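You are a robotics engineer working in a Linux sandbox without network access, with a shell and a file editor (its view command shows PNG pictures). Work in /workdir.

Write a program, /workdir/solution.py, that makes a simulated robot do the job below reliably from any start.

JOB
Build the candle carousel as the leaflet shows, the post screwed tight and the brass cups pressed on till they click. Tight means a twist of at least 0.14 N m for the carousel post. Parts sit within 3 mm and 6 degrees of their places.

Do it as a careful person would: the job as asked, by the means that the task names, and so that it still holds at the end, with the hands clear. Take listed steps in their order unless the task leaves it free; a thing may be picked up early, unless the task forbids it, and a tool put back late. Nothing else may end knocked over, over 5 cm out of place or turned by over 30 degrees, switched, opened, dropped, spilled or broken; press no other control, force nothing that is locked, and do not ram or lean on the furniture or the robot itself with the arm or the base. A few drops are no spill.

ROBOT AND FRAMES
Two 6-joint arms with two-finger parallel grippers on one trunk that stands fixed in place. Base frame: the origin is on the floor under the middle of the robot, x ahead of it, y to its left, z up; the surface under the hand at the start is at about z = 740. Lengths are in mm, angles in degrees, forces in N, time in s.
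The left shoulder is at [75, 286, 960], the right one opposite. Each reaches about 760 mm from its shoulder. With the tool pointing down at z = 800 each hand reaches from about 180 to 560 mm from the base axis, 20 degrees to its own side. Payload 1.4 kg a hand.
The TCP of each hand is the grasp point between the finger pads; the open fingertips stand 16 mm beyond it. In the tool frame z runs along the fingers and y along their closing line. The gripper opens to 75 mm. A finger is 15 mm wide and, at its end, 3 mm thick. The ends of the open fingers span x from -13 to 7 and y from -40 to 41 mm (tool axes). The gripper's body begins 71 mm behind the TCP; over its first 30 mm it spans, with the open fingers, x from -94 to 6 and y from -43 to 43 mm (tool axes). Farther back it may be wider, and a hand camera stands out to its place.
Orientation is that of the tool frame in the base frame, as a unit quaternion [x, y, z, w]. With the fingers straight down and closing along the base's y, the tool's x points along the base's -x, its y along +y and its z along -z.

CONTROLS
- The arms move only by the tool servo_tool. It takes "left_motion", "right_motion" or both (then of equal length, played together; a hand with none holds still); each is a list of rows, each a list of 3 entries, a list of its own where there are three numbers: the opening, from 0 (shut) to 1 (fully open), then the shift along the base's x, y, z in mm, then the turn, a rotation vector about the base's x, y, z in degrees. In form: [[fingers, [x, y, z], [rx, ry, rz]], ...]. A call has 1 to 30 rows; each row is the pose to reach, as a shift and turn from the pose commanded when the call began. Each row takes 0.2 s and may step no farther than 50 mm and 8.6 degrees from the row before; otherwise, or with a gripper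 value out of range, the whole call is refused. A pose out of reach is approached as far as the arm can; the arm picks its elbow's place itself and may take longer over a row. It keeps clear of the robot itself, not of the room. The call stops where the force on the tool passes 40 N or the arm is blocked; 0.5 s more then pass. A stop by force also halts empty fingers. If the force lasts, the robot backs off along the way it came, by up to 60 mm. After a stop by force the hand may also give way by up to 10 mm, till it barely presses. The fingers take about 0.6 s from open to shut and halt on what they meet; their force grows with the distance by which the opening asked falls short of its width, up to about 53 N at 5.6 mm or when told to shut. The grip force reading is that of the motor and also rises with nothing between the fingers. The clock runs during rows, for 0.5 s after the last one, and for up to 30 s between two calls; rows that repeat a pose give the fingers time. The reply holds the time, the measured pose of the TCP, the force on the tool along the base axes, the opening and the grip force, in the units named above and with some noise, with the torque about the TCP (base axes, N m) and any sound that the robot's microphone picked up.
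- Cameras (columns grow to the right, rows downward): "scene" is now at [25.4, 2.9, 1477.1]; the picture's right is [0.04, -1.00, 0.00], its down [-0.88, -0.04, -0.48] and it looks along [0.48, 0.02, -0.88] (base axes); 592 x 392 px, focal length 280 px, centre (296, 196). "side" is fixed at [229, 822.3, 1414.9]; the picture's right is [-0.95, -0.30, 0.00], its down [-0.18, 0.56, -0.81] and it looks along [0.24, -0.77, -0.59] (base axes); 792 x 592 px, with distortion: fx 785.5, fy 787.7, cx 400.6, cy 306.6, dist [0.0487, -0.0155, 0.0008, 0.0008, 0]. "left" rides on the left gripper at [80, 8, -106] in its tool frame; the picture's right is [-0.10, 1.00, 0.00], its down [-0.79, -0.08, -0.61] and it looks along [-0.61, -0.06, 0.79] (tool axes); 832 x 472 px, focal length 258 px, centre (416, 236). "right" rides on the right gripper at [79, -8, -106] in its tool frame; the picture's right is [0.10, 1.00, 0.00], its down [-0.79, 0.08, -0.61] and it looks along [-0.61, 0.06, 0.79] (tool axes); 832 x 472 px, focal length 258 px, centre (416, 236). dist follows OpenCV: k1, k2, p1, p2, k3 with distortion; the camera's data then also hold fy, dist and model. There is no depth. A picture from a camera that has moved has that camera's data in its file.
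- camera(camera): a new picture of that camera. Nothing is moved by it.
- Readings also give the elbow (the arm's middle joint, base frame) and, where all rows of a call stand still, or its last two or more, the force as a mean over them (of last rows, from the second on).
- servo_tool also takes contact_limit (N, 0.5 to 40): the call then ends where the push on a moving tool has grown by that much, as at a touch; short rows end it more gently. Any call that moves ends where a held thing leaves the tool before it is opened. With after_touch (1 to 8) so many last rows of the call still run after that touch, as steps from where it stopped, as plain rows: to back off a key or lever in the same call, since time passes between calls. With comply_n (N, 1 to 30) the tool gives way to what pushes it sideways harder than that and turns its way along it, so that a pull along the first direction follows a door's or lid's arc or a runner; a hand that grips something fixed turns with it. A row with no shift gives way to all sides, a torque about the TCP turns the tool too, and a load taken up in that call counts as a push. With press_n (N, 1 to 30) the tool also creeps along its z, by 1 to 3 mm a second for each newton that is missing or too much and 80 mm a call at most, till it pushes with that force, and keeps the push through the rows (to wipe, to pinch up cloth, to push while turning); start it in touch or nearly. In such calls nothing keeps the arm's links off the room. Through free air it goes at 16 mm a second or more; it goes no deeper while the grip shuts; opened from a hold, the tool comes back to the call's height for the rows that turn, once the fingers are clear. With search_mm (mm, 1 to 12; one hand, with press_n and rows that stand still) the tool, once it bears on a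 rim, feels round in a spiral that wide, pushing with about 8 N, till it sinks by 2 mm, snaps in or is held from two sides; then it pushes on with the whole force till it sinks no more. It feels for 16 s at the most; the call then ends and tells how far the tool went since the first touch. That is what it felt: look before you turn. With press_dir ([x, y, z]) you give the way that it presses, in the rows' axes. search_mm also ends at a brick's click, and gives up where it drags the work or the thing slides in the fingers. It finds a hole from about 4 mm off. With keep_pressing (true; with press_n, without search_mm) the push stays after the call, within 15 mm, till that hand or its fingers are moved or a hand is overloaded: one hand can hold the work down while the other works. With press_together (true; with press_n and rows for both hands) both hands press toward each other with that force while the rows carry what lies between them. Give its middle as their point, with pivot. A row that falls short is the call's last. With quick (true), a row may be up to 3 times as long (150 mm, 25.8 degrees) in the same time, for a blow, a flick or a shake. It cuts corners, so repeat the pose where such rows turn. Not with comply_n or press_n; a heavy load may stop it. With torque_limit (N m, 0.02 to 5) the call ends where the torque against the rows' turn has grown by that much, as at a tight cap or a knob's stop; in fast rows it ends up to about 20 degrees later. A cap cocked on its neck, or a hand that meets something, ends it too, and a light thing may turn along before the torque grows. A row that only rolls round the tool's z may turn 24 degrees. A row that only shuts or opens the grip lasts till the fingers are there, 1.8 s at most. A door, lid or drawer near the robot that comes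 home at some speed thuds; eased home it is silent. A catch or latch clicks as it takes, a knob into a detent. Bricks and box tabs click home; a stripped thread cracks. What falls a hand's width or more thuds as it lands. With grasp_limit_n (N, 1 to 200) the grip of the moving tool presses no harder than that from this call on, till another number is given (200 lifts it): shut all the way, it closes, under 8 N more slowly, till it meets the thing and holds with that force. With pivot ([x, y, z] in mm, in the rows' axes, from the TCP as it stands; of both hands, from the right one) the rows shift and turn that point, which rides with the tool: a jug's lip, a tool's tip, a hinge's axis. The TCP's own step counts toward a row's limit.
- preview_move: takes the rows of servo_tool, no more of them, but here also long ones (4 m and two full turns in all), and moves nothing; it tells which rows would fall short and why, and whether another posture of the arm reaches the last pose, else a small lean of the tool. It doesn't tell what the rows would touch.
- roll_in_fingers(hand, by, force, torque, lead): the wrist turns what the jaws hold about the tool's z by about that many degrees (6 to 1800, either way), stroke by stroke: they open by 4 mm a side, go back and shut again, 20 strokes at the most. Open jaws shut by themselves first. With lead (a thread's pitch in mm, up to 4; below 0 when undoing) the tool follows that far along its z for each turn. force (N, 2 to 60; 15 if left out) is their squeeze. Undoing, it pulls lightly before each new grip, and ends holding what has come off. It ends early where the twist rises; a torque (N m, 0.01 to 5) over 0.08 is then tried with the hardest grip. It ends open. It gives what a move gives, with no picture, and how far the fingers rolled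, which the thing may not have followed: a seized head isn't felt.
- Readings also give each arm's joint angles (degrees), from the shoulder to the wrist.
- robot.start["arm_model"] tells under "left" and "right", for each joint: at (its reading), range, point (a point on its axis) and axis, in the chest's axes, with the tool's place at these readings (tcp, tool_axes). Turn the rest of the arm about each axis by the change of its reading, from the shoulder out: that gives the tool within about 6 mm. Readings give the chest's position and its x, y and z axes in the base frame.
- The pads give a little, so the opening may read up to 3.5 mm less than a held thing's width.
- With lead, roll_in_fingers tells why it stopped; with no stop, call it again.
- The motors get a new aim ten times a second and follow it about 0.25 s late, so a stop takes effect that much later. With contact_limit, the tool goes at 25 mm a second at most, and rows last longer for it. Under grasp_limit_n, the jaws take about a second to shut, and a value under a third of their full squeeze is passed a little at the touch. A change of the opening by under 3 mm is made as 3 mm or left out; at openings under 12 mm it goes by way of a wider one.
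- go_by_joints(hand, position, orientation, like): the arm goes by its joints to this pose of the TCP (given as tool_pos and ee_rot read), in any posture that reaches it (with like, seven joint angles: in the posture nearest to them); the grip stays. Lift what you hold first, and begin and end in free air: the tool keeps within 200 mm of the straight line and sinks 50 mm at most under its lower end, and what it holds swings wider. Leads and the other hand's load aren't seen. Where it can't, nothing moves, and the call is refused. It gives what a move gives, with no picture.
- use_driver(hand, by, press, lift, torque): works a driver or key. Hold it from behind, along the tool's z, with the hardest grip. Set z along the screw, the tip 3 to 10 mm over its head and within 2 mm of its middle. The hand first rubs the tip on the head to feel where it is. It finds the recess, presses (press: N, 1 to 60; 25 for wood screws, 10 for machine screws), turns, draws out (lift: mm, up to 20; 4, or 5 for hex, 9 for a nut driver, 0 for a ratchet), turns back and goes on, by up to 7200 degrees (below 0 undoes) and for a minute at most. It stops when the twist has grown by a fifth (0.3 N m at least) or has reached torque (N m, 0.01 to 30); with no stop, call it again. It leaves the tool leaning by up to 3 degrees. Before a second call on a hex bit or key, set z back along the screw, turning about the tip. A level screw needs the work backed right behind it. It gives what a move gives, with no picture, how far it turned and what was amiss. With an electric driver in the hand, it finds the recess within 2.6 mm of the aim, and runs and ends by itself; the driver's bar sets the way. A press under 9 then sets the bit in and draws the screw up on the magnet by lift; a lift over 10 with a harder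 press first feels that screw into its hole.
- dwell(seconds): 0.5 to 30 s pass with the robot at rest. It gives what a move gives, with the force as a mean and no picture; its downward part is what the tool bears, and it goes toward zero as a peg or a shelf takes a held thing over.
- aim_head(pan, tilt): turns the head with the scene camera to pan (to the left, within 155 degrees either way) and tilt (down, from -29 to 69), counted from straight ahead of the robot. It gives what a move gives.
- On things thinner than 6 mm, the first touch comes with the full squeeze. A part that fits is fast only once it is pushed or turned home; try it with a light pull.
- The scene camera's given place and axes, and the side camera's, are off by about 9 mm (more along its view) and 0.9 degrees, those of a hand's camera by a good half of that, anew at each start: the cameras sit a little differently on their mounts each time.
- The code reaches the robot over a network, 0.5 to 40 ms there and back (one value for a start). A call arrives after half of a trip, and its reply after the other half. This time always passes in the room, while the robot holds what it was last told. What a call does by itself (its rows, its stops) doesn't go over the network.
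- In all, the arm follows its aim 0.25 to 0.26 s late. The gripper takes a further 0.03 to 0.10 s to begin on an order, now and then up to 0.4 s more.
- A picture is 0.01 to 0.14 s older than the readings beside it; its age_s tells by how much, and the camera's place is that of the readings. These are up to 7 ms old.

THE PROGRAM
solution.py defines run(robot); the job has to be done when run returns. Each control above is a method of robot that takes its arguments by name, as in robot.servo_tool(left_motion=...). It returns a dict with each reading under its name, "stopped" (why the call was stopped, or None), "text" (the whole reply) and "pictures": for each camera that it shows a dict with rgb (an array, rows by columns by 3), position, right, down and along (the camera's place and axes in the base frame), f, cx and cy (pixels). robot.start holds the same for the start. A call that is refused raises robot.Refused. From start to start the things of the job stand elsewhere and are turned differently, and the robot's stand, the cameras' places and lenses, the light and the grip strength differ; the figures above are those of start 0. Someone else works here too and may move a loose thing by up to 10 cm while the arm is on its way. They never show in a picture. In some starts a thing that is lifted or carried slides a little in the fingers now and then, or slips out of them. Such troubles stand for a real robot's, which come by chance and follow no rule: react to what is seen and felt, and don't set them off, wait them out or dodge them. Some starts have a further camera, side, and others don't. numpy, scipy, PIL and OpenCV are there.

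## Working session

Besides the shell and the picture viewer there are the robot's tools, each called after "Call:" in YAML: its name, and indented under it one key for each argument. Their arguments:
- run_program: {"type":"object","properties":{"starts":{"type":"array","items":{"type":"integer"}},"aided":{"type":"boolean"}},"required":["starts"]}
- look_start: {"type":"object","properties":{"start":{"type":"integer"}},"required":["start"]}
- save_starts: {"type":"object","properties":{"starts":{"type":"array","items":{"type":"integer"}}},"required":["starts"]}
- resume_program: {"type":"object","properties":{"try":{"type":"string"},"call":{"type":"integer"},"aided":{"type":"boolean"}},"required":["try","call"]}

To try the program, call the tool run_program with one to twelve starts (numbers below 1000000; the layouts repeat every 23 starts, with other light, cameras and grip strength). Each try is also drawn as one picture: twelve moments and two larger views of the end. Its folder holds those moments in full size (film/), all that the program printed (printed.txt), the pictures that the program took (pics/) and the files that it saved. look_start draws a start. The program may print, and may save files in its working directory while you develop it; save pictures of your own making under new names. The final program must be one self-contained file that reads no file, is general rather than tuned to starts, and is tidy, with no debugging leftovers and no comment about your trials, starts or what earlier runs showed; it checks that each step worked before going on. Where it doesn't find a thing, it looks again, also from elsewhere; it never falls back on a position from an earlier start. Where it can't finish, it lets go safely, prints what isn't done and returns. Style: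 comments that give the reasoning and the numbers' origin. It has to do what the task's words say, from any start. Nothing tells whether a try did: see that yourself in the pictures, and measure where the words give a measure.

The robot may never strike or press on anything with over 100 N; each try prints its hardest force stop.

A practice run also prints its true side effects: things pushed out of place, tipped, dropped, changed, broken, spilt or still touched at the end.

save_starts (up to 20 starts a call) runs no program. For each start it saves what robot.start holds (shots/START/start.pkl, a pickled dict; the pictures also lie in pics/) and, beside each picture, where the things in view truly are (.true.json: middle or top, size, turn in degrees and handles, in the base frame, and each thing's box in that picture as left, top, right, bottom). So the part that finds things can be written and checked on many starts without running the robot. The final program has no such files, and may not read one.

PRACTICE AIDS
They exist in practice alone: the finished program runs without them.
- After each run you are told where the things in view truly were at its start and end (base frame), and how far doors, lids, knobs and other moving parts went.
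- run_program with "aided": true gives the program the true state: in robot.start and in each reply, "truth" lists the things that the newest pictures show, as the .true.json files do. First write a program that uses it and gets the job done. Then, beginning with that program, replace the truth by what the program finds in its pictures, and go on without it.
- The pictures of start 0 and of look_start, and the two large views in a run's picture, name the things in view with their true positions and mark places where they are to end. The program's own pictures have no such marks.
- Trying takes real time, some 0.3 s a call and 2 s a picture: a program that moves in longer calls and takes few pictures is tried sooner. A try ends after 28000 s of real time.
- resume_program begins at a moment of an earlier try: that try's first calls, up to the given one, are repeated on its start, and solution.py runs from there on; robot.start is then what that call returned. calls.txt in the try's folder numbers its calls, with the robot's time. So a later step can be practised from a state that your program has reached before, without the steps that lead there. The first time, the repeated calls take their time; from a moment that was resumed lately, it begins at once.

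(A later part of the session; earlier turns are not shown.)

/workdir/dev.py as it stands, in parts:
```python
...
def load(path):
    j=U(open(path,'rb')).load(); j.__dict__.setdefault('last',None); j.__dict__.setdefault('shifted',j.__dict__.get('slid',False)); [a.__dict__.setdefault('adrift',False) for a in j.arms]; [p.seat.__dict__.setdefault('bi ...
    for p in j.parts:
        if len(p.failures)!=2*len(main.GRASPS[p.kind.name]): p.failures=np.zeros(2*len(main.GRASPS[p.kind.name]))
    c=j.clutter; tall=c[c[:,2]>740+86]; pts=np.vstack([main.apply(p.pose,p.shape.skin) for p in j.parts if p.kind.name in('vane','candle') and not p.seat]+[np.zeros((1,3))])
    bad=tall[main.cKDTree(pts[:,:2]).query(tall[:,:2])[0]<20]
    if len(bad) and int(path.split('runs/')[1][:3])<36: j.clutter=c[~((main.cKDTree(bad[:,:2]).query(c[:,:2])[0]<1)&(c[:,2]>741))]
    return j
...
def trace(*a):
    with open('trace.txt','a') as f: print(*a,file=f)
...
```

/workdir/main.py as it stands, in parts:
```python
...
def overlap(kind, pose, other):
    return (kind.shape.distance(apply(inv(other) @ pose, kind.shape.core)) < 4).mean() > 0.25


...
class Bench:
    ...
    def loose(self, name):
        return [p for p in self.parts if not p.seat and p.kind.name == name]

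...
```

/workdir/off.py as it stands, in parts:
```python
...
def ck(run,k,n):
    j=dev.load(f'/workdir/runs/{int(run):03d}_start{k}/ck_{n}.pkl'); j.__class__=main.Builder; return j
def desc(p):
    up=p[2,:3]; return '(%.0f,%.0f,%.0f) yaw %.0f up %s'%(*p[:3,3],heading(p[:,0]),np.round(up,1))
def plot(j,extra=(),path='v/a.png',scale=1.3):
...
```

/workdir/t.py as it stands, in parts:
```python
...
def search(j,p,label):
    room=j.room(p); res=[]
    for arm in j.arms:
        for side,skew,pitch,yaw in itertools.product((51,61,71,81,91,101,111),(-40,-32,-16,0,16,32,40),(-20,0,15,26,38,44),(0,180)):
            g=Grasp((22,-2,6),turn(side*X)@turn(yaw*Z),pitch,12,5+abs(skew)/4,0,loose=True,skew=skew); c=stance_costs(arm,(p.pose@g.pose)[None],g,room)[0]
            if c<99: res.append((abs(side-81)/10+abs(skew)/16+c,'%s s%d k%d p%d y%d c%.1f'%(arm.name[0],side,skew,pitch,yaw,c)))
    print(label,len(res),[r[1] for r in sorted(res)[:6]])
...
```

```bash
cd /workdir && cat src/k_job.py; cat dev.py stub.py build.py ts.py
```

```text
# ---------------------------------------------------------------------------------------------
# The job
# ---------------------------------------------------------------------------------------------

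PATIENCE = 36  # steps without a further part built in; a step that goes wrong counts thrice


class Builder(Hands):
    def __init__(self, robot):
        super().__init__(robot)
        self.refused = robot.Refused
        self.tight = self.shifted = False
        self.last = None  # the part that was carried last

    def hemmed_in(self, vane):
        """Whether the finished rotor would be in the way of lifting a loose vane."""
        apart = norm(apply(vane.pose, VANE.corners)[:, :2] - self.base[:2, 3]).min()
        room = self.room(vane, rotor=True)
        return apart < 124 or apart < 260 and stances(
            self.ways("vane"), vane.kind, [vane.pose], room)[0].min() > 2.5

    def plan(self, name):
        """The cheapest next carry; parts are only set down on the way if that is much easier."""
        seats = self.free_seats(name) if name == self.due() else []
        parts = self.held() or self.loose(name)
        if not parts:
            raise Trouble(f"no loose {name} is in sight")
        groups = [parts]
        if name == "vane" and not self.built("vane") and len(parts) > 1:
            groups.insert(0, [vane for vane in parts if self.hemmed_in(vane)])
        for group in filter(None, groups):
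            direct = group is parts or len(group) == 1
            leg = min((Leg(self, part, seats, False, direct) for part in group),
                      key=lambda leg: leg.cost)
            # The nearest parts go first, which makes room for setting down the others.
            for part in sorted(group, key=lambda part: part.failures.sum() * 100
                               + part.pose[0, 3] * (part is not self.last)):
                if leg.cost > 4.5:
                    leg = min(leg, Leg(self, part, seats, True, direct), key=lambda leg: leg.cost)
                if leg.cost < 16:
                    break
            if np.isfinite(leg.cost):
                return leg
        return self.make_room(parts)

    def make_room(self, parts):
        """For parts that find no way to a seat: a carry that takes one of them to a better place,
        or else takes away its nearest loose neighbour."""
        def apart(other):
            return min(norm(other.pose[:2, 3] - part.pose[:2, 3]) for part in parts)

        for other in sorted((p for p in self.parts if not p.seat and p is not self.last), key=apart):
            if apart(other) < 160 and not self.held():
                leg = Leg(self, other, [], True)
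                if np.isfinite(leg.cost):
                    return leg
        raise Trouble(f"no hand can bring a {parts[0].kind.name} to its seat")

    def rotor_turn(self):
        """By how much to turn the rotor so that a free slot is easy to reach; 0 if one is."""
        hub, room = self.built("hub")[0], self.room(*self.built("vane"))
        ways = [(arm, grasp) for arm, grasp in self.ways("vane") if grasp.awkward < 5]
        angles = np.arange(-180, 180, 10)
        poses = [hub.pose @ turn(a * Z) @ seat.home for a in angles for seat in self.free_seats("vane")]
        costs = stances(ways, KINDS["vane"], poses, room)[0]
        costs = (costs + [grasp.awkward for _, grasp in ways]).reshape(len(angles), -1)
        # The rotor doesn't stop exactly, so the angles next to the chosen one have to do as well.
        safe = np.minimum(ndimage.maximum_filter1d(costs, 3, axis=0, mode="wrap"), costs + 4).min(1)
        best = (safe + np.abs(angles) / 60).argmin()
        return angles[best] * (costs[angles == 0].min() > safe[best] + Leg.EFFORT)

    def turn_rotor(self, angle):
        """Turns the rotor as far that way as a hand can, with a vane between its open fingers."""
        hub, room = self.built("hub")[0], self.room(*self.built("vane"))
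        # The fingers go 5 mm, or 10 degrees, before they touch the bar.
        turns = np.array([turn(np.sign(angle) * a * Z) for a in range(0, abs(angle) + 11, 5)])
        options = []
        for arm, vane, grasp in itertools.product(self.arms, self.built("vane"), GRASPS["vane"][:12]):
            costs = stance_costs(arm, hub.pose @ turns @ vane.seat.home @ grasp.pose, grasp, room)
            count = np.argmax(np.r_[costs, np.inf] > 1.5)
            options.append((count - grasp.cost - grasp.awkward / 8, count, arm, vane, grasp))
        _, count, arm, vane, grasp = max(options, key=lambda option: option[0])
        if count < 4:
            return False
        arm.opening = grasp.opening
        self.travel(arm, self.hover(arm, vane.pose @ grasp.pose, 50))
        for height in (18, 2):
            self.find_seat(arm.look(), hub, True)
            arm.move(shift(height * Z) @ vane.pose @ grasp.pose, 0.3)
        tools = shift(2 * Z) @ hub.pose @ turns[:count] @ vane.seat.home @ grasp.pose
        arm.follow(arm.solve(tools)[0], 0.3)
        hub.home = hub.home @ turns[count - 3]
        self.set_base(self.base)
        self.back_out(arm)
        self.find_seat(arm.look(), hub, True)
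        return True

    def base_place(self, middle):
        """A free place from which the base's seats are neither too near nor too far.

        Setting it down misses by up to 8 mm, and the base has to stay within 50 mm of its place.
        """
        wanted = np.clip(np.clip(middle[0], 330, 430) - middle[0], -33, 33)
        things = np.vstack([self.clutter] + [apply(part.pose, part.shape.skin)
                                             for part in self.parts if not part.seat])
        places = middle + box(wanted * np.array([1, 0.75, 0.5]), (0, -12, 12), (0,))
        return next((place for place in places
                     if abs(wanted) > 25 and norm((things - place)[:, :2]).min() > 110), middle)

    def shift_base(self, arm, way):
        """With open fingers round the post: lifts the base a little and sets it down aside."""
        lead, start = arm.lead, arm.pose
        arm.grip(0, 40)
        arm.lean(18 * Z, rows=5)  # its weight of 4 N and the joints' friction take half of this
        goal = shift(way + (arm.pose - start)[2, 3] * Z) @ start
        arm.move(goal, 0.15)
        arm.settle(goal, (2, 2, 6))
        arm.follow([arm.solve(shift(way - 5 * Z) @ start)[0] + lead], 0.15)
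        arm.relax(lead)
        arm.grip(45)
        self.set_base(shift((arm.pose - start)[:3, 3] * [1, 1, 0]) @ self.base)
        self.find_seat(arm.look(), None, True)

    def screw(self, post):
        """Turns the post home, stroke by stroke."""
        spins = np.array([turn(a * Z) for a in range(180, -181, -4)])
        room, options = self.room(post), []
        for arm, grasp in itertools.product(self.arms, GRASPS["post"][2:8]):
            tools = shift(post.pose[:3, 3]) @ spins @ grasp.pose
            postures, slack = arm.solve(tools)
            good = ((slack > 5) & (arm.solve(lifted(tools, 35))[1] > 0)
                    & (room.clearance(arm, postures, 45) > 10))
            runs, count = ndimage.label(good)
            options += [((runs == k).sum() - 10 * grasp.cost + postures[runs == k, 2].min() / 10,
                         arm, tools[runs == k]) for k in range(1, count + 1)]
        if not options:
            raise Trouble("no hand can turn the post")
        _, arm, tools = max(options, key=lambda option: option[0])
        first, place = post.pose[:3, 3].copy(), self.base_place(self.base[:3, 3])

        def arc(sink=0.0, back=0.0):
            """A stroke round the post; `back` of what the base has drifted is undone on the way."""
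            drift = post.pose[:3, 3] - first
            return arm.solve(np.array([shift(drift * [1 - b, 1 - b, 1] - sink * Z) @ tool for b, tool
                                       in zip(np.linspace(0, back, len(tools)), tools)]))[0]

        def thread_left():
            shot = arm.look()
            self.find_seat(shot, None, True)
            fit = Fit([shot], POST, post.pose, [0.5, 0.5, 3, 0.5, 0.5, 1], (5, 3, 2))
            post.home = shift((inv(self.base) @ fit.pose)[2, 3] * Z)
            self.set_base(self.base)
            return post.home[2, 3] - 20

        arm.opening = 45
        self.travel(arm, self.hover(arm, tools[0], 60))
        thread_left()
        arm.move(arm.tool(arc()[0]))
        left = thread_left()
        for _ in range(30):
            arm.settle(arm.tool(arc()[0]), (1, 1, 3))
            lead = arm.lead
            arm.grip(0, 40)
            # Pushing down keeps the base from sliding or turning along.
            stroke = arc(1, 0.5)
            stroke += arm.spring(-12 * Z, post.pose[:3, 3], stroke)
            arm.follow(stroke[:1], 0.3)
            stopped = arm.follow(stroke, 1.0 if left > 1.3 else 0.6, torque_limit=0.25)
            arm.relax(lead)
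            arm.grip(45)
            arm.follow(arc()[:np.abs(arc() - arm.posture).sum(1).argmin() + 1][::-1])
            left = thread_left()
            if stopped and "torque" in stopped and left < 0.8:
                post.home = post.seat.home = shift(20 * Z)
                self.set_base(self.base)
                way = (place - self.base[:3, 3]) * [1, 1, 0]
                self.tight = self.shifted or norm(way) < 15
                if not self.tight:  # one more stroke follows, to be sure that it has stayed tight
                    self.shifted = True
                    arm.follow(arc()[:len(tools) // 2])
                    self.shift_base(arm, way)
                arm.opening = 75
                return self.back_out(arm, 60)
        raise Trouble("the post does not get tight")

    def carry(self, leg):
        arm, part = leg.arm, leg.part
        self.last = part
        part.failures[leg.choice] += 3  # stays only if this carry goes wrong
        fallen = self.fallen.copy()
        if not arm.load and not self.take(leg):
            part.failures[leg.choice] -= 2
            return
        self.fallen.add(part.kind.name)
        if leg.grasp.loose:  # the part may have turned in the fingers, which calls for a new plan
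            self.feel_held(arm.look(), part, loose=True)
            leg = self.plan(part.kind.name)
        if not leg.seat:
            self.set_down(leg)
        elif not self.install(leg):
            return
        part.failures[leg.choice] -= 3
        self.fallen = fallen

    def install(self, leg):
        arm, part = leg.arm, leg.part
        self.insert(leg)
        part.seat, part.home = leg.seat, leg.seat.home
        if part.kind.name == "vane":
            part.home = part.home @ DROOP
        if part.kind.name == "hub":
            part.home = inv(leg.seat.bearer.pose) @ spun_like(part.kind, leg.seat.pose,
                                                              arm.pose @ part.held)
        self.set_base(self.base)
        self.let_go(leg)
        return self.check(arm.look(), part)

    def check(self, shot, part):
        """Whether a part that has been let go sits at its home; if not, it counts as loose."""
        self.find_seat(shot, part.seat.bearer, False)
        fit = Fit([shot], part.showing, part.pose, [0.5, 0.5, 4, 2, 2, 2], (6, 4, 3, 2))
        off = gap(fit.pose, part.pose)
        if fit.share > 0.35 and off[2] < 2.8 and norm(off[3:5]) < 7:
            return True
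        part.seat, part.pose = None, fit.pose
        if fit.share < 0.6:
            raise Trouble(f"a {part.kind.name} is not in its seat")
        return False

    def retreat(self):
        """Stops pushing, frees fingers that hold no part, and rises out of whatever is near."""
        for arm in self.busy if self.parts else []:
            arm.relax(0)
            if not arm.load and arm.opening == 0:
                arm.grip(min(arm.width + 12, 75))
            self.back_out(arm, 30)

    def due(self):
        """The kind of part whose turn it is; None if all are built in."""
        return next((name for name, kind in KINDS.items() if len(self.built(name)) < kind.count),
                    None)

    def step(self):
        if self.held():
            return self.carry(self.plan(self.held()[0].kind.name))
        if self.built("post") and not self.tight:
            return self.screw(self.built("post")[0])
        if self.due() == "vane" and self.built("vane"):
            angle = self.rotor_turn()
            if angle and self.turn_rotor(angle):
                return None
        return self.carry(self.plan(self.due()))

    def build(self):
        """Works till a last look confirms that all is built, or till it gets no further."""
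        troubles, most, idle, sure = 0, 0, 0, False
        while idle < PATIENCE:
            try:
                if not sure:
                    self.retreat()
                    if self.bare is None:
                        self.first_look(troubles)
                    else:
                        self.look_again(troubles)
                    if not self.due():
                        return
                self.step()
                sure = bool(self.due())
            except (Trouble, self.refused) as trouble:
                print("Trouble:", trouble)
                troubles, idle, sure = troubles + 1, idle + 2, False
            most, idle = (len(self.built()), 0) if len(self.built()) > most else (most, idle + 1)

    def stand_back(self):
        """Sets down what is still held, and takes both hands away."""
        for arm in sorted(self.arms, key=lambda arm: not arm.load):
            try:
                if arm.load:
                    self.retreat()
                    self.set_down(Leg(self, arm.load, [], True))
                self.park(arm)
            except (Trouble, self.refused) as trouble:
                print("Trouble:", trouble)


def run(robot):
    builder = Builder(robot)
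    try:
        builder.build()
    finally:
        builder.stand_back()
    lacking = [f"{kind.count - len(builder.built(name))} x {name}" for name, kind in KINDS.items()
               if len(builder.built(name)) < kind.count] + ["tightening the post"] * (not builder.tight)
    print("Not done: " + ", ".join(lacking) if lacking else "The carousel is built.")
"development only: recording, checkpoints, overlays"
import pickle,os,sys,time,numpy as np,cv2,main
np.set_printoptions(precision=1,suppress=True,linewidth=190)
class Rec:
    def __init__(s,robot,n=0): s.r=robot; s.start=robot.start; s.Refused=robot.Refused; s.n=n; s.log=[]; s.shots=[]; s.marks={}
    def __getattr__(s,name):
        if name.startswith('_'): raise AttributeError(name)
        def call(**k):
            r=getattr(s.r,name)(**k); s.n+=1; s.log.append((s.n,name,k,{a:b for a,b in r.items() if a!='pictures'})); return r
        return call
R=None
def install(robot,n=0):
    global R; R=Rec(robot,n); look=main.Arm.look; init=main.Fit.__init__
    def look2(a):
        s=look(a); s.rec=dict(n=R.n,arm=a.name,eye=s.eye,tool=s.tool,width=s.width,f=s.f,centre=s.centre,fits=[],tag=sys._getframe(1).f_code.co_name); R.shots.append(s.rec); return s
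    def init2(f,shots,shape,prior,*a,**k):
        init(f,shots,shape,prior,*a,**k)
        if len(shots)==1 and hasattr(shots[0],'rec') and shots[0].rec['tag']!='pictures':
            name=[n for n,v in vars(main).items() if isinstance(v,main.Shape) and v.pieces is getattr(shape,'first',shape).pieces and v.mouths is getattr(shape,'first',shape).mouths]; shots[0].rec['fits'].append(dict(shape=name[0] if name else '?',pose=f.pose,prior=prior,share=f.share,count=f.count,doubt=f.doubt))
    main.Arm.look=look2; main.Fit.__init__=init2; return R
class P(pickle.Pickler):
    def persistent_id(s,o):
        if isinstance(o,Rec): return ('robot',)
        if R and o is R.Refused: return ('none',)
        if isinstance(o,main.Kind): return ('kind',o.name)
        if isinstance(o,main.Shape): return ('shape',[n for n,v in vars(main).items() if v is o][0])
        if isinstance(o,main.Shot): return ('none',)
class U(pickle.Unpickler):
    def persistent_load(s,p): return R if p[0]=='robot' else main.KINDS[p[1]] if p[0]=='kind' else getattr(main,p[1]) if p[0]=='shape' else None
def mark(job,label=''):
    for a in job.arms: a.reply={k:v for k,v in a.reply.items() if k!='pictures'}
    with open(f'ck_{R.n}.pkl','wb') as f: P(f).dump(job)
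    R.marks[R.n]=label
def load(path):
    j=U(open(path,'rb')).load(); j.__dict__.setdefault('last',None); j.__dict__.setdefault('shifted',j.__dict__.get('slid',False)); [a.__dict__.setdefault('adrift',False) for a in j.arms]; [p.seat.__dict__.setdefault('bias',0) for p in j.parts if p.seat]; j.__dict__.setdefault('fallen',set()); j.refused=R.Refused if R else None
    for p in j.parts:
        if len(p.failures)!=2*len(main.GRASPS[p.kind.name]): p.failures=np.zeros(2*len(main.GRASPS[p.kind.name]))
    c=j.clutter; tall=c[c[:,2]>740+86]; pts=np.vstack([main.apply(p.pose,p.shape.skin) for p in j.parts if p.kind.name in('vane','candle') and not p.seat]+[np.zeros((1,3))])
    bad=tall[main.cKDTree(pts[:,:2]).query(tall[:,:2])[0]<20]
    if len(bad) and int(path.split('runs/')[1][:3])<36: j.clutter=c[~((main.cKDTree(bad[:,:2]).query(c[:,:2])[0]<1)&(c[:,2]>741))]
    return j
def save(): pickle.dump(dict(log=R.log,shots=R.shots,marks=R.marks),open('dev.pkl','wb'))
def begin(robot,cls):
    "a fresh job, or the checkpoint named in /workdir/resume.txt if this is a resumed try"
    if robot.start.get('clock',0)>0 or 'left_tool_pos' not in robot.start:
        def off(line):
            d,n=line.split(); j=load(f'/workdir/runs/{d}/ck_{n}.pkl'); S=robot.start
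            if 'left_tool_pos' in S: return sum(main.norm(a.reading[:3,3]-S[a.name+'_tool_pos']) for a in j.arms)
            return min(main.norm((a.reading@a.given_mount)[:3,3]-S['pictures'][a.name]['position']) for a in j.arms if a.name in S['pictures'])
        d,n=min(open('/workdir/resume.txt').read().strip().split('\n'),key=off).split()
        install(robot,int(n)); job=load(f'/workdir/runs/{d}/ck_{n}.pkl'); job.__class__=cls; print('resumed',d,n); return job,True
    return cls(install(robot)),False
def trace(*a):
    with open('trace.txt','a') as f: print(*a,file=f)
class Stop(Exception): pass
class J(main.Builder):
  def miss(s,leg):
    m=super().miss(leg); t='%.1f,%.1f,%.1f'%tuple(m[:3]); s.tr.append(t+"'"*(sys._getframe(1).f_code.co_name=='observe')); return m
  def slide_in(s,*a):
    s.tr.append('['); r=super().slide_in(*a); s.tr.append(']'); return r
  def due(s):
    n=super().due()
    if os.path.exists('/workdir/only.txt'):
      n=next(iter([k for k in open('/workdir/only.txt').read().split() if len(s.built(k))<main.KINDS[k].count]),None if s.tight else 'tree')
    return n
  def go(s,arm,posture,over=95):
    D=s.__dict__.setdefault('dropped',[]); want=open('/workdir/drop.txt').read().split() if os.path.exists('/workdir/drop.txt') else []
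    p=arm.load
    if p and D.count(p.kind.name)<want.count(p.kind.name) and main.norm(arm.tool(posture)[:2,3]-s.base[:2,3])<150 and sys._getframe(2).f_code.co_name=='insert' and not getattr(p,'fell',0):
      p.fell=1; D.append(p.kind.name); path=main.route(arm,posture,s.room(),main.apply(p.held,p.shape.skin[:150]),over)
      k=int(len(path)*np.random.default_rng(R.n+int(s.base[0,3]*10)).uniform(.2,.7)); arm.follow(path[:k]); arm.load=None; arm.opening=arm.width+6; arm.follow(path[k:k+20]); raise main.Trouble('TEST drop of a '+p.kind.name)
    return super().go(arm,posture,over)
  def press(s,leg,*a):
    n=R.n; r=super().press(leg,*a); s.tr+=['P%d%s%d'%(R.n-n,' ' if r else '! ',leg.arm.force[2])]*(R.n>n); return r
  def check(s,shot,part):
    p=part.pose
    try: return super().check(shot,part)
    finally: f=shot.rec['fits'][-1]; s.tr.append('chk %s %.2f%s'%(main.gap(f['pose'],f['prior'])[2:5],f['share'],'' if part.seat else ' LOOSE'))
  def turn_rotor(s,a):
    h=s.built('hub')[0]; p=h.pose; r=super().turn_rotor(a); s.tr.append('turn %d %s got %.0f'%(a,r,main.gap(h.pose,p)[5])); return r
  def retreat(s):
    if not getattr(s,'skip',0): super().retreat()
  def look_again(s,r):
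    if r>int(open('/workdir/cap.txt').read()): mark(s); raise Stop
    if not s.__dict__.pop('skip',0): super().look_again(r)
  def take(s,leg):
    try: r=super().take(leg); s.tr+=[] if r else ['REPLAN']; return r
    finally: s.tr.append('w%.1f'%leg.arm.width)
  def step(s):
    mark(s)
    if os.path.exists('/workdir/stop.txt') and eval(open('/workdir/stop.txt').read()): raise Stop
    s.tr=[]; s.t0=time.time(); n=R.n
    try: super().step()
    except Exception as t: s.tr.append('TROUBLE %s'%t); raise
    finally: trace(n,*s.tr)
  def carry(s,leg):
    s.tr+=[leg.part.kind.name,leg.arm.name[0],leg.choice%len(main.GRASPS[leg.part.kind.name]),'%s%.1f %.0fs'%('=' if leg.seat else '>',leg.cost,time.time()-s.t0)]; super().carry(leg)
  def screw(s,post):
    b=s.base; super().screw(post); s.tr+=['screw',main.gap(s.base,b)[[0,1,5]]]
  def take_stock(s,shots):
    super().take_stock(shots); trace(R.n,'stock',s.base[:2,3],*['%s%d'%(n[:2],len(s.loose(n))) for n in main.KINDS],[(p.kind.name,round(main.tilt(p.pose))) for p in s.parts if p.kind.round and main.tilt(p.pose)>10])
def go(robot,until=None):
    import traceback
    job,resumed=begin(robot,J)
    try:
        job.skip=resumed; job.build(); mark(job); job.stand_back(); print('built',[len(job.built(k)) for k in main.KINDS])
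    except Stop: print('stopped',[len(job.built(k)) for k in main.KINDS])
    except Exception: print(traceback.format_exc()[-700:])
    finally: save()
import sys; sys.path.insert(0,'/workdir')
import dev
def run(robot): dev.go(robot)
import glob,sys
src=''.join(open(f).read() for f in sorted(glob.glob('/workdir/src/*.py')))
open('/workdir/main.py','w').write(src)
"development only: short trace: python ts.py RUN START.. ; shows only what is out of the ordinary"
import sys,re
for k in sys.argv[2:]:
    out=[]
    for l in open(f'runs/{int(sys.argv[1]):03d}_start{k}/trace.txt'):
        w=l.split(); tries=l.count('[ ')-('screw' in l or 'chk [ ' in l)*l.count('chk [ ') ; tries=len(re.findall(r' \[ -?\d+\.\d,',l))
        if w[1] in('stock',): out.append('%s:stock%s'%(w[0],''.join(re.findall(r" [a-z]{2}[1-9]|\(.*?\)",l)))); continue
        if w[1] in('screw','turn','TROUBLE'): out.append(w[0]+':'+re.sub(r'\s+',' ',' '.join(w[1:]))[:60]) if w[1]!='turn' or abs(float(w[2])-float(w[-1]))>15 else 0; continue
        t=re.search('TROUBLE (.*)|LOOSE|REPLAN',l); n=len(re.findall(r"\d,-?\d+\.\d(?: |$|')",l))
        if t or tries>1 or int(w[3])>=(48 if w[1]=='vane' else 19): out.append('%s:%s%s%s%s%s%s'%(w[0],w[1][:2],w[2],w[3],w[4][0],'x%d'%tries if tries>1 else '',' !'+(t.group(1) or t.group(0))[:40] if t else ''))
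    print(k,' | '.join(out))
```

```bash
cd /workdir && python ts.py 44 43 44 45 61 62 41; cat runs/044_start45/trace.txt | cut -c1-260; cat runs/044_start45/printed.txt; cat see.py lg.py u.py off.py
```

```text
43 50:stock po1 tr4 cu4 ca4 hu1 va6 | 76:screw [-0. -0.2 0.4] | 190:trr3=x2 | 458:hul5= !a hub slipped out of the left hand | 500:stock hu1 va6 | 500:hul2= !the post is not where it was | 544:stock hu1 va6 | 544:hul2= !the post is not where it was | 580:stock hu1 va6 | 628:val4=x2 | 690:var3=x2 | 734:val5= !the base is not where it was | 778:stock va4 | 786:var5=x2 | 834:val5= !the base is not where it was | 876:stock va3 | 876:val5= !the base is not where it was | 910:stock va3 | 910:val5= !the base is not where it was | 944:stock va3 | 978:var155> | 1015:val5= !the base is not where it was | 1058:stock va2 | 1066:val4=x2 | 1110:TROUBLE the base is not where it was | 1143:stock va1 | 1226:stock
44 50:stock po1 tr4 cu4 ca4 hu1 va6 | 71:screw [-35.9 1.7 2. ] | 159:screw [1.7 0.1 1.4] | 233:trl3=x4 | 312:trl26> | 447:cul6=x3 | 556:car27> | 663:val4=x2 | 929:stock
45 50:stock po1 tr4 cu4 ca4 hu1 va6 | 72:screw [ 1.8 -1.9 0.4] | 279:cur4= !a cup slipped out of the right hand | 320:stock cu3 ca4 hu1 va6 | 346:cur5= !a cup slipped out of the right hand | 387:stock cu1 ca4 hu1 va6 | 416:stock cu1 ca4 hu1 va6 | 459:TROUBLE no loose cup is in sight | 490:stock ca4 hu1 va6 | 519:stock ca4 hu1 va6 | 519:TROUBLE no loose cup is in sight | 550:stock ca4 hu1 va6 | 579:stock ca4 hu1 va6 | 579:TROUBLE no loose cup is in sight | 610:stock ca4 hu1 va6 | 639:stock ca4 hu1 va6 | 639:TROUBLE no loose cup is in sight | 670:stock ca4 hu1 va6 | 699:stock ca4 hu1 va6 | 699:TROUBLE no loose cup is in sight | 730:stock ca4 hu1 va6 | 759:stock ca4 hu1 va6 | 759:TROUBLE no loose cup is in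 sight | 790:stock ca4 hu1 va6 | 819:stock ca4 hu1 va6 | 819:TROUBLE no loose cup is in sight | 850:stock ca4 hu1 va6 | 879:stock ca4 hu1 va6 | 879:TROUBLE no loose cup is in sight | 910:stock ca4 hu1 va6 | 939:stock ca4 hu1 va6 | 939:TROUBLE no loose cup is in sight | 970:stock ca4 hu1 va6 | 999:stock ca4 hu1 va6 | 999:TROUBLE no loose cup is in sight | 1030:stock ca4 hu1 va6 | 1059:stock ca4 hu1 va6 | 1059:TROUBLE no loose cup is in sight
61 50:stock po1 tr4 cu4 ca4 hu1 va6 | 70:screw [ 0.7 -1. 0.2] | 168:trr3=x6 !a tree does not go into its seat | 307:stock tr3 cu4 ca4 hu1 va6 | 468:cur27> | 510:cur1> !a cup is not where it was | 543:stock cu1 ca4 hu1 va6 | 543:cur28> | 588:car5=x2 | 705:hur21> !something keeps the fingers from a hub | 746:stock hu1 va6 | 746:hul22> | 991:var3=x2 | 1131:stock
62 50:stock po1 tr4 cu4 ca4 hu1 va6 | 88:screw [ 1.9 -0. 1.1] | 500:var556> !REPLAN | 502:var545> | 706:val54> | 725:var2= !a vane slipped out of the right hand | 767:stock va2 | 785:var2=x2 | 841:val348> | 860:val9> !REPLAN | 958:stock
41 50:stock po1 tr4 cu4 ca4 hu1 va6 | 90:screw [ 1.6 -2.7 0.1] | 428:car5=x2 | 471:car5=x2 | 575:val287> | 701:val5=x2 | 785:var5=x3 | 997:stock
50 stock [408.3 -24.7] po1 tr4 cu4 ca4 hu1 va6 []
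50 post r 4 =2.1 2s w18.0 -2.3,0.8,41.6' -0.5,-1.5,14.2' [ 0.5,2.3,10.1 -0.9,1.3,7.0 0.9,0.5,4.3 0.7,0.6,4.5' 0.7,0.9,-1.0 -0.0,-0.0,-1.2' ] -0.0,-0.0,-1.2 -0.0,-0.0,-1.2 -0.0,-0.0,-1.2 chk [ 0.1 -0.1  0.1] 0.98
72 screw [ 1.8 -1.9  0.4]
147 tree r 3 =2.5 5s w27.7 1.3,0.2,46.5' 0.5,-0.5,16.7' [ 0.4,0.8,5.3 -0.3,0.1,1.5 0.1,-1.2,1.5' ] 0.1,-1.2,1.5 0.1,-1.2,1.5 0.1,-1.2,1.5 chk [ 0.1 -0.4 -0.1] 0.94
167 tree r 3 =2.5 2s w28.1 0.1,-1.8,46.6' 0.1,-1.2,13.3' [ -0.3,0.8,6.0 -0.2,0.1,5.7 -0.2,-0.7,5.3 0.3,-0.3,5.7' -1.5,1.4,2.9 -0.8,-0.3,2.5' ] -0.8,-0.3,2.5 -0.6,0.1,1.1 -0.6,0.1,1.1 P1 0 -0.6,0.1,1.1 chk [-0.2 -0.7  0.1] 0.91
190 tree l 3 =2.5 1s w28.1 -2.7,-2.3,40.4' -0.4,-2.0,17.8' [ -0.2,-2.1,6.7 -0.0,-1.3,5.8 -0.3,0.5,1.6 0.0,0.7,1.5' ] 0.0,0.7,1.5 0.0,0.7,1.5 0.0,0.7,1.5 chk [-0.5 -0.1 -0.2] 0.88
212 tree r 6 >5.3 3s w28.1
228 tree l 3 =2.9 1s w28.1 0.0,5.6,43.6' -0.7,0.5,15.1' [ -0.7,-1.7,5.3 -0.6,-1.1,5.3 0.5,0.5,4.4 0.0,-0.8,4.5' 0.2,0.2,-0.3 -0.2,0.1,-0.5' ] -0.2,0.1,-0.5 -0.2,0.1,-0.5 -0.2,0.1,-0.5 chk [ 0.3 -0.2 -0.2] 0.90
253 cup r 4 =2.1 3s w23.8 -1.3,0.9,42.4' -0.8,1.2,14.8' [ 0.1,-0.4,5.7 -0.9,-0.4,3.2 -1.1,-1.4,2.4' ] P6 26 -5.9,-0.8,-6.2 chk [ 0.7 -0.4  1.1] 0.99
279 cup r 4 =2.2 2s w1.1 TROUBLE a cup slipped out of the right hand
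320 stock [409.4 -23.3] po0 tr0 cu3 ca4 hu1 va6 []
320 cup r 4 =2.3 2s w23.8 1.7,3.4,41.7' -1.6,1.0,13.9' [ -0.9,-0.6,6.3 -0.8,-2.1,4.5 -0.9,-1.3,3.2 -1.0,-1.4,3.1' ] P5 21 -3.2,-0.8,-3.6 chk [ 1.  -0.6  0.7] 0.96
346 cup r 5 =2.3 2s w23.8 TROUBLE a cup slipped out of the right hand
387 stock [409.3 -24.9] po0 tr0 cu1 ca4 hu1 va6 []
416 stock [409.3 -24.9] po0 tr0 cu1 ca4 hu1 va6 []
416 cup l 7 >5.0 3s w23.4
434 cup r 4 =2.3 1s w23.4 0.6,-0.5,41.0' -0.2,-0.5,14.7' [ -0.8,-0.7,5.0 -1.4,0.1,3.5 -1.7,-0.4,3.4' ] P5 21 -3.8,-1.2,-2.6 chk [0.7 0.1 0.9] 0.93
459 TROUBLE no loose cup is in sight
490 stock [409.4 -24.3] po0 tr0 cu0 ca4 hu1 va6 []
519 stock [409.4 -24.3] po0 tr0 cu0 ca4 hu1 va6 []
519 TROUBLE no loose cup is in sight
550 stock [409.7 -24.3] po0 tr0 cu0 ca4 hu1 va6 []
579 stock [409.7 -24.3] po0 tr0 cu0 ca4 hu1 va6 []
579 TROUBLE no loose cup is in sight
610 stock [409. -24.] po0 tr0 cu0 ca4 hu1 va6 []
639 stock [409. -24.] po0 tr0 cu0 ca4 hu1 va6 []
639 TROUBLE no loose cup is in sight
670 stock [409.3 -23.7] po0 tr0 cu0 ca4 hu1 va6 []
699 stock [409.3 -23.7] po0 tr0 cu0 ca4 hu1 va6 []
699 TROUBLE no loose cup is in sight
730 stock [409.  -24.7] po0 tr0 cu0 ca4 hu1 va6 []
759 stock [409.  -24.7] po0 tr0 cu0 ca4 hu1 va6 []
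759 TROUBLE no loose cup is in sight
790 stock [409.1 -23.5] po0 tr0 cu0 ca4 hu1 va6 []
819 stock [409.1 -23.5] po0 tr0 cu0 ca4 hu1 va6 []
819 TROUBLE no loose cup is in sight
850 stock [409.3 -23.5] po0 tr0 cu0 ca4 hu1 va6 []
879 stock [409.3 -23.5] po0 tr0 cu0 ca4 hu1 va6 []
879 TROUBLE no loose cup is in sight
910 stock [409.1 -23.9] po0 tr0 cu0 ca4 hu1 va6 []
939 stock [409.1 -23.9] po0 tr0 cu0 ca4 hu1 va6 []
939 TROUBLE no loose cup is in sight
970 stock [408.9 -24.3] po0 tr0 cu0 ca4 hu1 va6 []
999 stock [408.9 -24.3] po0 tr0 cu0 ca4 hu1 va6 []
999 TROUBLE no loose cup is in sight
1030 stock [409.6 -23.8] po0 tr0 cu0 ca4 hu1 va6 []
1059 stock [409.6 -23.8] po0 tr0 cu0 ca4 hu1 va6 []
1059 TROUBLE no loose cup is in sight
Trouble: a cup slipped out of the right hand
Trouble: a cup slipped out of the right hand
Trouble: no loose cup is in sight
Trouble: no loose cup is in sight
Trouble: no loose cup is in sight
Trouble: no loose cup is in sight
Trouble: no loose cup is in sight
Trouble: no loose cup is in sight
Trouble: no loose cup is in sight
Trouble: no loose cup is in sight
Trouble: no loose cup is in sight
Trouble: no loose cup is in sight
Trouble: no loose cup is in sight
stopped [1, 4, 3, 0, 0, 0]
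"development only: python see.py RUN START n1 n2 .. -> v/a.png with overlays; no numbers lists the shots"
import sys,glob,pickle,os,cv2,numpy as np,main,vw
np.set_printoptions(precision=1,suppress=True,linewidth=190)
def opened(run,k):
    d=f'/workdir/runs/{int(run):03d}_start{k}'; D=pickle.load(open(d+'/dev.pkl','rb')); F=sorted(glob.glob(d+'/pics/*.png'),key=lambda f:int(os.path.basename(f).split('_')[0]))
    for s,f in zip(D['shots'][::-1],F[::-1]): s['file']=f
    D['by']={s['n']:s for s in D['shots']}; return D
def shot(s):
    S=main.Shot(dict(rgb=np.ascontiguousarray(cv2.imread(s['file'])[...,::-1]),f=s['f'],cx=s['centre'][0]+.5,cy=s['centre'][1]+.5),s['eye']); S.tool=s['tool']; S.width=s['width']; S.hidden=S.mask(main.gripper(S.width),S.tool,2); return S
def draw(S,fits,half=(110,90),z=2,at=None):
    c=np.int32(S.project(main.apply(S.tool,[0,0,12]) if at is None else at)); x0=int(np.clip(c[0]-half[0],0,832-2*half[0])); y0=int(np.clip(c[1]-half[1],0,472-2*half[1]))
    im=cv2.resize(np.ascontiguousarray(S.raw[y0:y0+2*half[1],x0:x0+2*half[0],::-1]),None,fx=z,fy=z,interpolation=cv2.INTER_CUBIC); im=np.uint8(255*(im/255)**.75)
    for shape,pose in fits:
        e=main.find_edges(S,shape,pose,2); uv=S.project(main.apply(pose,e[0]))
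        for p,q,w in zip(uv,e[2],e[3]): cv2.circle(im,tuple(np.int32((p-[x0,y0]+.5)*z)),0,(0,255,0) if w>.2 and main.norm(p-q)<1.1 else (255,0,255),-1)
    return im
if __name__=='__main__':
    o=dict(a.split('=') for a in sys.argv[1:] if '=' in a); A=[a for a in sys.argv[1:] if '=' not in a]; ims=[]; lab=[]
    if len(A)==2:
        for s in opened(*A)['shots']:
            if s['tag']!='pictures': print(s['n'],s['arm'][0],s['tag'],*['%s %.2f/%d %s'%(f['shape'],f['share'],f['count'],main.gap(f['pose'],f['prior'])) for f in s['fits']])
        sys.exit()
    k=A[1]
    for a in A[2:]:
        if ':' in a: k,a=a.split(':')
        s=opened(A[0],k)['by'][int(a)]; last={f['shape']:f for f in s['fits']}; h=int(o.get('h',90))
        ims.append(draw(shot(s),[] if 'raw' in o else [(getattr(main,n),f['pose']) for n,f in last.items() if n!='?'],(min(int(h*1.2),416),min(h,236)),float(o.get('z',2)))); lab.append(f'{k}:{a}')
    vw.montage(ims,int(o.get('c',3)),'v/a.png',lab)
"development only: python lg.py RUN START from to"
import sys,see,numpy as np,main
D=see.opened(*sys.argv[1:3]); a,b=map(int,sys.argv[3:5])
for n,name,k,r in D['log']:
    if a<=n<=b and name!='camera':
        h=k.get('hand') or ('left' if 'left_motion' in k else 'right'); rows=k.get(h+'_motion'); extra=[l for l in r['text'].split('\n') if not l.startswith(('left_','right_','left j','right j','clock','chest','head'))]
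        print(n,h[0],name[:5] if not rows else '%dx o%.0f %s'%(len(rows),rows[-1][0]*75,np.array(rows[-1][1])),{x:v for x,v in k.items() if 'motion' not in x and x not in('press_dir','hand')} or '','t%.1f'%r['clock'],np.array(r[h+'_tool_pos']),'F',np.array(r[h+'_contact_force']),'Mz',r[h+'_moment'][2],'w',r[h+'_gripper_width'],' | '.join(extra)[:int(sys.argv[5]) if len(sys.argv)>5 else 200])
import sys,pickle,see,numpy as np
from off import *
def at(run,k,n):
    D=pickle.load(open(f'/workdir/runs/{int(run):03d}_start{k}/dev.pkl','rb')); m=max(x for x in D['marks'] if x<n); j=ck(run,k,m)
    e=[l for l in D['log'] if l[0]==n][0]; name='left' if 'left_motion' in e[2] else 'right'; a=[a for a in j.arms if a.name==name][0]; a.note(e[3]); return j,a,e
if __name__=='__main__':
  for s in sys.argv[2:]:
    k,n=s.split(':'); j,a,e=at(sys.argv[1],k,int(n)); T=a.pose; r=j.room()
    print(s,a.name,T[:3,3],'z',np.round(T[:3,2],2),'x',np.round(T[:3,0],2),'q',a.posture,'F',a.force,'M',np.round(e[3][a.name+'_moment'],2)*10)
    L=a.links(a.posture)
    for nm,P,B in (('fing',T,finger_balls(a.width)),('hand',T,hand_balls(a.width)),('fore',L[3],FOREARM)):
        p=apply(P,B[:,:3]); d=r.from_things(p,80)-B[:,3]; t=p[:,2]-TABLE-B[:,3]
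        print('  ',nm,'things %.1f'%d.min(),B[d.argmin()],p[d.argmin()],'table %.1f'%t.min(),B[t.argmin()])
"development only: offline look at checkpoints"
import dev,main,numpy as np,glob,time
from main import *
def ck(run,k,n):
    j=dev.load(f'/workdir/runs/{int(run):03d}_start{k}/ck_{n}.pkl'); j.__class__=main.Builder; return j
def desc(p):
    up=p[2,:3]; return '(%.0f,%.0f,%.0f) yaw %.0f up %s'%(*p[:3,3],heading(p[:,0]),np.round(up,1))
def plot(j,extra=(),path='v/a.png',scale=1.3):
    "top view: x up, y left"
    W,H=int(1300*scale),int(640*scale); im=np.full((H,W,3),60,np.uint8); f=lambda p:np.int32(np.c_[(650-np.atleast_2d(p)[:,1])*scale,(780-np.atleast_2d(p)[:,0])*scale])
    if j.bare is not None:
        for q in f(CORNER+CELL*np.argwhere(j.bare)): cv2.circle(im,tuple(q),3,(110,90,70),-1)
    c=j.clutter[j.clutter[:,2].argsort()]
    for p,q in zip(c,f(c)): v=int(min(255,90+(p[2]-740)*1.5)); cv2.circle(im,tuple(q),3,(v,v,v),-1)
    cv2.circle(im,tuple(f(j.base[:3,3])[0]),int(100*scale),(40,70,120),-1)
    col=dict(post=(120,170,220),tree=(0,200,0),cup=(0,220,255),candle=(0,0,255),hub=(60,60,220),vane=(170,230,250))
    def sh(shape,pose,c,t=-1):
        for pc in shape.pieces:
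            h=cv2.convexHull(f(apply(pose,pc))); cv2.fillConvexPoly(im,h,c) if t<0 else cv2.polylines(im,[h],True,c,t)
    for p in j.parts: sh(p.shape,p.pose,col[p.kind.name])
    for shape,pose,c in extra: sh(shape,pose,c,1)
    if path: cv2.imwrite(path,im)
    return im
def first(k):
    "the newest first-look checkpoint of a layout"
    f=sorted(g for g in glob.glob(f'/workdir/runs/*_start{k}/ck_50.pkl'))[-1]; j=dev.load(f); j.__class__=main.Builder
    for a in j.arms: a.reading=forward(a.side,view_posture(a,PARKED))
    return j
```

```bash
cd /workdir && python lg.py 44 45 279 296 300; python lg.py 44 45 346 362 300; ls runs/044_start45 runs/044_start45/film
```

```text
280 r 24x o38 [ -49.6 -263.6   18.3]  t488.1 [ 353.  -201.3  840.7] F [-0.5 -0.3  1. ] Mz 0.02 w 38.5 
282 r 3x o38 [ -1.6  -1.3 -14.4]  t489.3 [ 351.5 -202.7  826.9] F [1.9 0.9 0.8] Mz -0.04 w 38.5 
283 r 6x o38 [ -0.4  -0.9 -47.8] {'contact_limit': 20} t492.0 [ 351.  -203.3  777.8] F [ 3.2  0.1 -0.4] Mz -0.02 w 38.5 
285 r 5x o38 [  1.5   0.  -13.3] {'contact_limit': 20} t493.5 [ 352.9 -203.5  765.4] F [1.  0.1 1.2] Mz -0.01 w 38.5 
286 r 2x o38 [-1.1 -0.  -0.7]  t494.4 [ 351.8 -203.7  763.6] F [ 0.9 -0.3 -0.5] Mz 0.0 w 38.5 
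287 r 2x o0 [0. 0. 0.] {'grasp_limit_n': 30} t496.2 [ 351.3 -203.7  763.1] F [-0.4  0.5  1.3] Mz -0.04 w 23.0 
288 r 4x o0 [ 0.1 -0.3 30.1]  t498.1 [ 349.3 -203.9  792.6] F [-2.  -1.1  0.7] Mz 0.01 w 1.1 stopped in row 4 (right hand): the held thing left the tool; the commanded pose is now the measured one
289 r 1x o0 [-0. -0.  0.]  t498.8 [ 349.4 -204.2  792.7] F [-0.6 -0.2  0.5] Mz -0.04 w 0.0 
290 r 2x o12 [0. 0. 0.] {'grasp_limit_n': 200} t499.9 [ 349.3 -204.   792.7] F [ 0.3 -0.4  0.9] Mz 0.0 w 11.9 
291 r 5x o12 [ 0.2 -0.3 30. ]  t501.5 [ 347.6 -205.1  820.4] F [-2.6 -0.5 -0.8] Mz 0.04 w 11.9 
292 r 14x o12 [ -98.6 -185.1  144.6]  t504.9 [ 251.9 -389.7  966.5] F [ 0.7 -0.3  1. ] Mz -0.03 w 11.9 
294 r 11x o12 [  0. 210.   0.]  t507.6 [ 251.2 -180.7  966.9] F [ 0.  -0.6 -0.3] Mz 0.01 w 11.9 
296 r 12x o12 [ 30. 150. -20.]  t510.8 [281.  -29.8 947.8] F [2.4 2.4 1.7] Mz -0.05 w 11.9 
347 r 21x o38 [-129.  -188.8   20. ]  t602.0 [ 355.  -209.   844.1] F [-0.2 -0.5  0.7] Mz -0.01 w 37.4 
349 r 3x o38 [ -1.6  -2.8 -14.8]  t603.2 [ 353.4 -212.1  829.1] F [0.5 0.4 0.4] Mz 0.03 w 37.4 
350 r 6x o38 [ -0.6  -1.5 -48.6] {'contact_limit': 20} t605.7 [ 352.  -213.3  779.9] F [-0.2 -0.8  1.4] Mz 0.03 w 37.4 
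352 r 5x o38 [  1.7   0.  -14.5] {'contact_limit': 20} t607.2 [ 354.2 -214.1  765.4] F [-0.1  0.4  0.6] Mz -0.03 w 37.4 
353 r 2x o0 [0. 0. 0.] {'grasp_limit_n': 30} t608.7 [ 354.5 -214.1  765.3] F [-1.  -0.8  0.8] Mz -0.01 w 23.8 
354 r 4x o0 [ 0.4 -0.2 30.1]  t610.1 [ 351.2 -215.2  791.1] F [-0.2  1.2 -3. ] Mz 0.06 w 23.8 
355 r 17x o0 [-25.7 200.3  35.8]  t612.6 [ 357.1 -148.1  873.9] F [ 0.5  0.2 -0.3] Mz -0.05 w 9.0 heard: thud | stopped in row 8 (right hand): the held thing left the tool; the commanded pose is now the measured one
356 r 1x o0 [ 0.  0. -0.]  t613.3 [ 357.1 -148.   873.9] F [ 0.2 -0.5  0.2] Mz 0.0 w 0.0 
357 r 2x o12 [0. 0. 0.] {'grasp_limit_n': 200} t614.5 [ 356.8 -148.1  873.7] F [ 0.5  0.6 -0.1] Mz 0.01 w 11.9 heard: thud, thud, thud
358 r 5x o12 [ 0.1 -0.4 30. ]  t616.0 [ 356.3 -148.5  901. ] F [ 0.4 -0.1  0.1] Mz 0.0 w 11.9 
359 r 11x o12 [ -94.2 -201.6   64. ]  t618.7 [ 262.9 -348.5  965.9] F [ 0.3 -0.2  0.8] Mz -0.05 w 11.9 
361 r 10x o12 [ -0. 210.   0.]  t621.3 [ 262.2 -141.7  967.6] F [-0.1 -1.   0.5] Mz 0.05 w 11.9 
runs/044_start45:
calls.txt
ck_1059.pkl
ck_1061.pkl
ck_147.pkl
ck_167.pkl
ck_190.pkl
ck_212.pkl
ck_228.pkl
ck_253.pkl
ck_279.pkl
ck_320.pkl
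ck_346.pkl
ck_416.pkl
ck_434.pkl
ck_459.pkl
ck_50.pkl
ck_519.pkl
ck_579.pkl
ck_639.pkl
ck_699.pkl
ck_72.pkl
ck_759.pkl
ck_819.pkl
ck_879.pkl
ck_939.pkl
ck_999.pkl
dev.pkl
film
film.png
pics
printed.txt
solution.py
trace.txt

runs/044_start45/film:
00_0s.png
01_52s.png
02_125s.png
03_190s.png
04_297s.png
05_465s.png
06_718s.png
07_933s.png
08_1178s.png
09_1382s.png
10_1716s.png
11_2067s.png
```

```bash
cd /workdir && python - <<'E'
from off import *
j=ck(44,45,346); plot(j)
for p in j.parts:
    if not p.seat: print(p.kind.name,desc(p.pose))
E
```

```text
cup (358,-213,740) yaw 0 up [-0.  0.  1.]
cup (598,18,740) yaw -2 up [-0.  0.  1.]
candle (536,-187,746) yaw 6 up [0. 0. 1.]
candle (537,-325,746) yaw -2 up [ 0. -0.  1.]
candle (536,-280,746) yaw 2 up [ 0. -0.  1.]
candle (535,-235,746) yaw 6 up [0. 0. 1.]
hub (294,161,739) yaw -6 up [-0. -0.  1.]
vane (473,150,745) yaw -161 up [ 0.1 -1.   0.2]
vane (290,302,745) yaw 82 up [ 0.1 -1.   0.2]
vane (540,239,764) yaw -89 up [-0.1  0.   1. ]
vane (541,267,763) yaw 92 up [-0. -0.  1.]
vane (430,265,764) yaw 91 up [-0.1 -0.   1. ]
vane (655,296,744) yaw -39 up [ 0.1 -1.   0.2]
```

```bash
cd /workdir && grep -H "slipped" runs/*/trace.txt | cut -c1-150; ls runs | wc -l; for k in post tree cup candle hub vane; do echo $k $(cat runs/03[0-9]*/trace.txt runs/04*/trace.txt | awk -v k=$k '$2==k' | wc -l); done
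```

```text
runs/025_start6/trace.txt:297 cup r 6 =2.6 0s TROUBLE a cup slipped out of the right hand
runs/032_start2/trace.txt:261 cup r 4 =2.2 5s TROUBLE a cup slipped out of the right hand
runs/036_start13/trace.txt:188 tree r 3 =2.5 3s w27.9 TROUBLE a tree slipped out of the right hand
runs/036_start19/trace.txt:400 cup r 1 >10.0 3s w23.3 TROUBLE a cup slipped out of the right hand
runs/039_start23/trace.txt:857 vane l 20 >8.6 6s w11.0 TROUBLE a vane slipped out of the left hand
runs/039_start27/trace.txt:297 cup r 4 =2.2 3s w23.6 TROUBLE a cup slipped out of the right hand
runs/044_start43/trace.txt:458 hub l 5 =2.4 0s w55.0 TROUBLE a hub slipped out of the left hand
runs/044_start45/trace.txt:279 cup r 4 =2.2 2s w1.1 TROUBLE a cup slipped out of the right hand
runs/044_start45/trace.txt:346 cup r 5 =2.3 2s w23.8 TROUBLE a cup slipped out of the right hand
runs/044_start62/trace.txt:725 vane r 2 =4.0 0s w9.4 TROUBLE a vane slipped out of the right hand
97
post 44
tree 160
cup 152
candle 109
hub 35
vane 363
```

```bash
cd /workdir && cat > dr.py <<'E'
import glob,re,pickle,numpy as np
from off import *
for f in sorted(glob.glob('runs/*/trace.txt')):
    L=open(f).read().split('\n'); run,k=re.findall(r'\d+',f)[:2]
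    for i,l in enumerate(L):
        m=re.search(r'a (\w+) slipped|TEST drop of a (\w+)',l)
        if not m: continue
        name=m[1] or m[2]; n=int(l.split()[0])
        try:
            D=pickle.load(open(f.replace('trace.txt','dev.pkl'),'rb')); nxt=min(x for x in D['marks'] if x>n)
            j0=ck(run,k,n); j1=ck(run,k,nxt)
        except Exception as e: print(run,k,name,'ERR',e); continue
        ev=[e for e in D['log'] if n<e[0]<nxt and 'left the tool' in e[3]['text']]
        h='left' if l.split()[2]=='l' else 'right'
        if not ev: ev=[e for e in D['log'] if n<e[0]<nxt and 'thud' in e[3]['text']]
        at=np.array(ev[0][3][h+'_tool_pos']) if ev else None
        new=[p for p in j1.loose(name) if not any(overlap(p.kind,p.pose,q.pose) for q in j0.loose(name))]
        print(run,k,name,'real' if m[1] else 'test',at,'->',[desc(p.pose) for p in new],len(j0.loose(name)),len(j1.loose(name)))
E
export OMP_NUM_THREADS=1 OPENBLAS_NUM_THREADS=1; python dr.py
```

```text
025 6 cup real [ 610.3 -114.5  882.8] -> [] 2 2
032 2 cup real [ 384.7 -456.8  787.2] -> [] 4 4
036 13 tree real [ 414.1 -403.1  939.2] -> ['(373,-403,757) yaw 144 up [ 1.  -0.  -0.2]'] 3 3
036 19 cup real [ 194.6 -282.   857.1] -> [] 1 1
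039 23 vane real [ 342.8  196.9 1016.7] -> [] 3 3
039 27 cup real [449.4 -31.1 862.6] -> ['(534,-75,753) yaw 124 up [ 1.  0. -0.]'] 3 3
040 34 post test [496.1 -55.1 916.1] -> ['(438,41,740) yaw -2 up [ 0. -0.  1.]'] 1 1
040 34 tree test None -> ['(405,-74,760) yaw 4 up [0. 0. 1.]'] 4 4
040 34 tree test [430.3 -22.9 879.6] -> ['(433,-63,760) yaw -3 up [0. 0. 1.]'] 4 4
040 34 cup test [ 347.2 -324.8  880.4] -> ['(306,-372,739) yaw -3 up [-0.  0.  1.]'] 4 4
040 34 cup test None -> [] 4 4
040 34 candle test [ 469.7 -138.1  870.9] -> ['(487,-208,747) yaw 148 up [ 1.  -0.2 -0. ]'] 4 4
040 34 candle test [ 474.7 -152.   904.8] -> ['(499,-280,746) yaw 0 up [0. 0. 1.]'] 4 4
040 35 post test [445.1 137.  941.1] -> ['(377,35,739) yaw 5 up [ 0. -0.  1.]'] 1 1
040 35 tree test [450.8  73.8 964.7] -> ['(420,4,740) yaw -4 up [ 0. -0.  1.]'] 4 4
040 35 tree test [482.1 139.4 942.9] -> ['(438,-6,755) yaw -40 up [ 1.   0.  -0.1]'] 4 4
040 35 cup test [450.2 229.6 944.8] -> ['(270,41,752) yaw -45 up [1.  0.  0.1]'] 4 4
040 37 post test None -> ['(530,-147,755) yaw 160 up [ 1.  -0.1 -0. ]'] 1 1
040 37 tree test [417.5  76.4 944.7] -> ['(381,172,758) yaw -170 up [ 1.  -0.  -0.2]'] 4 4
040 37 tree test [424.1 -64.9 880.3] -> ['(425,-103,756) yaw 14 up [ 1.   0.1 -0.1]'] 4 4
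040 37 cup test None -> ['(377,-146,751) yaw 96 up [-1.  -0.   0.1]'] 4 4
040 37 cup test [ 392.5 -242.2  888.8] -> ['(332,-303,739) yaw -1 up [0. 0. 1.]'] 4 4
040 37 candle test [485.6 -65.2 872.7] -> ['(526,-114,740) yaw 2 up [0. 0. 1.]'] 4 4
040 37 candle test [447.  -33.8 860.4] -> ['(516,-104,740) yaw 4 up [ 0. -0.  1.]'] 4 4
041 35 cup test [455.6 -73.9 878.6] -> ['(432,-142,740) yaw -1 up [-0. -0.  1.]'] 4 4
042 35 candle test None -> [] 4 4
042 35 candle test [461.   46.4 875.4] -> ['(489,-16,745) yaw -21 up [1.  0.1 0. ]'] 4 4
042 35 hub test None -> [] 1 1
042 35 vane test [485.4 219.7 949.4] -> ['(625,414,767) yaw 100 up [ 0.1 -1.   0.2]'] 6 6
042 35 vane test [441.5 290.  914.8] -> ['(351,358,751) yaw -125 up [ 0.   0.2 -1. ]'] 6 5
044 43 hub real [254.8 240.6 868.9] -> [] 1 1
044 45 cup real [ 349.3 -203.9  792.6] -> [] 3 3
044 45 cup real [ 357.1 -148.1  873.9] -> [] 2 1
044 62 vane real [385.5  66.9 950.5] -> ['(330,134,744) yaw 23 up [ 0.1 -1.   0.1]'] 2 2
```

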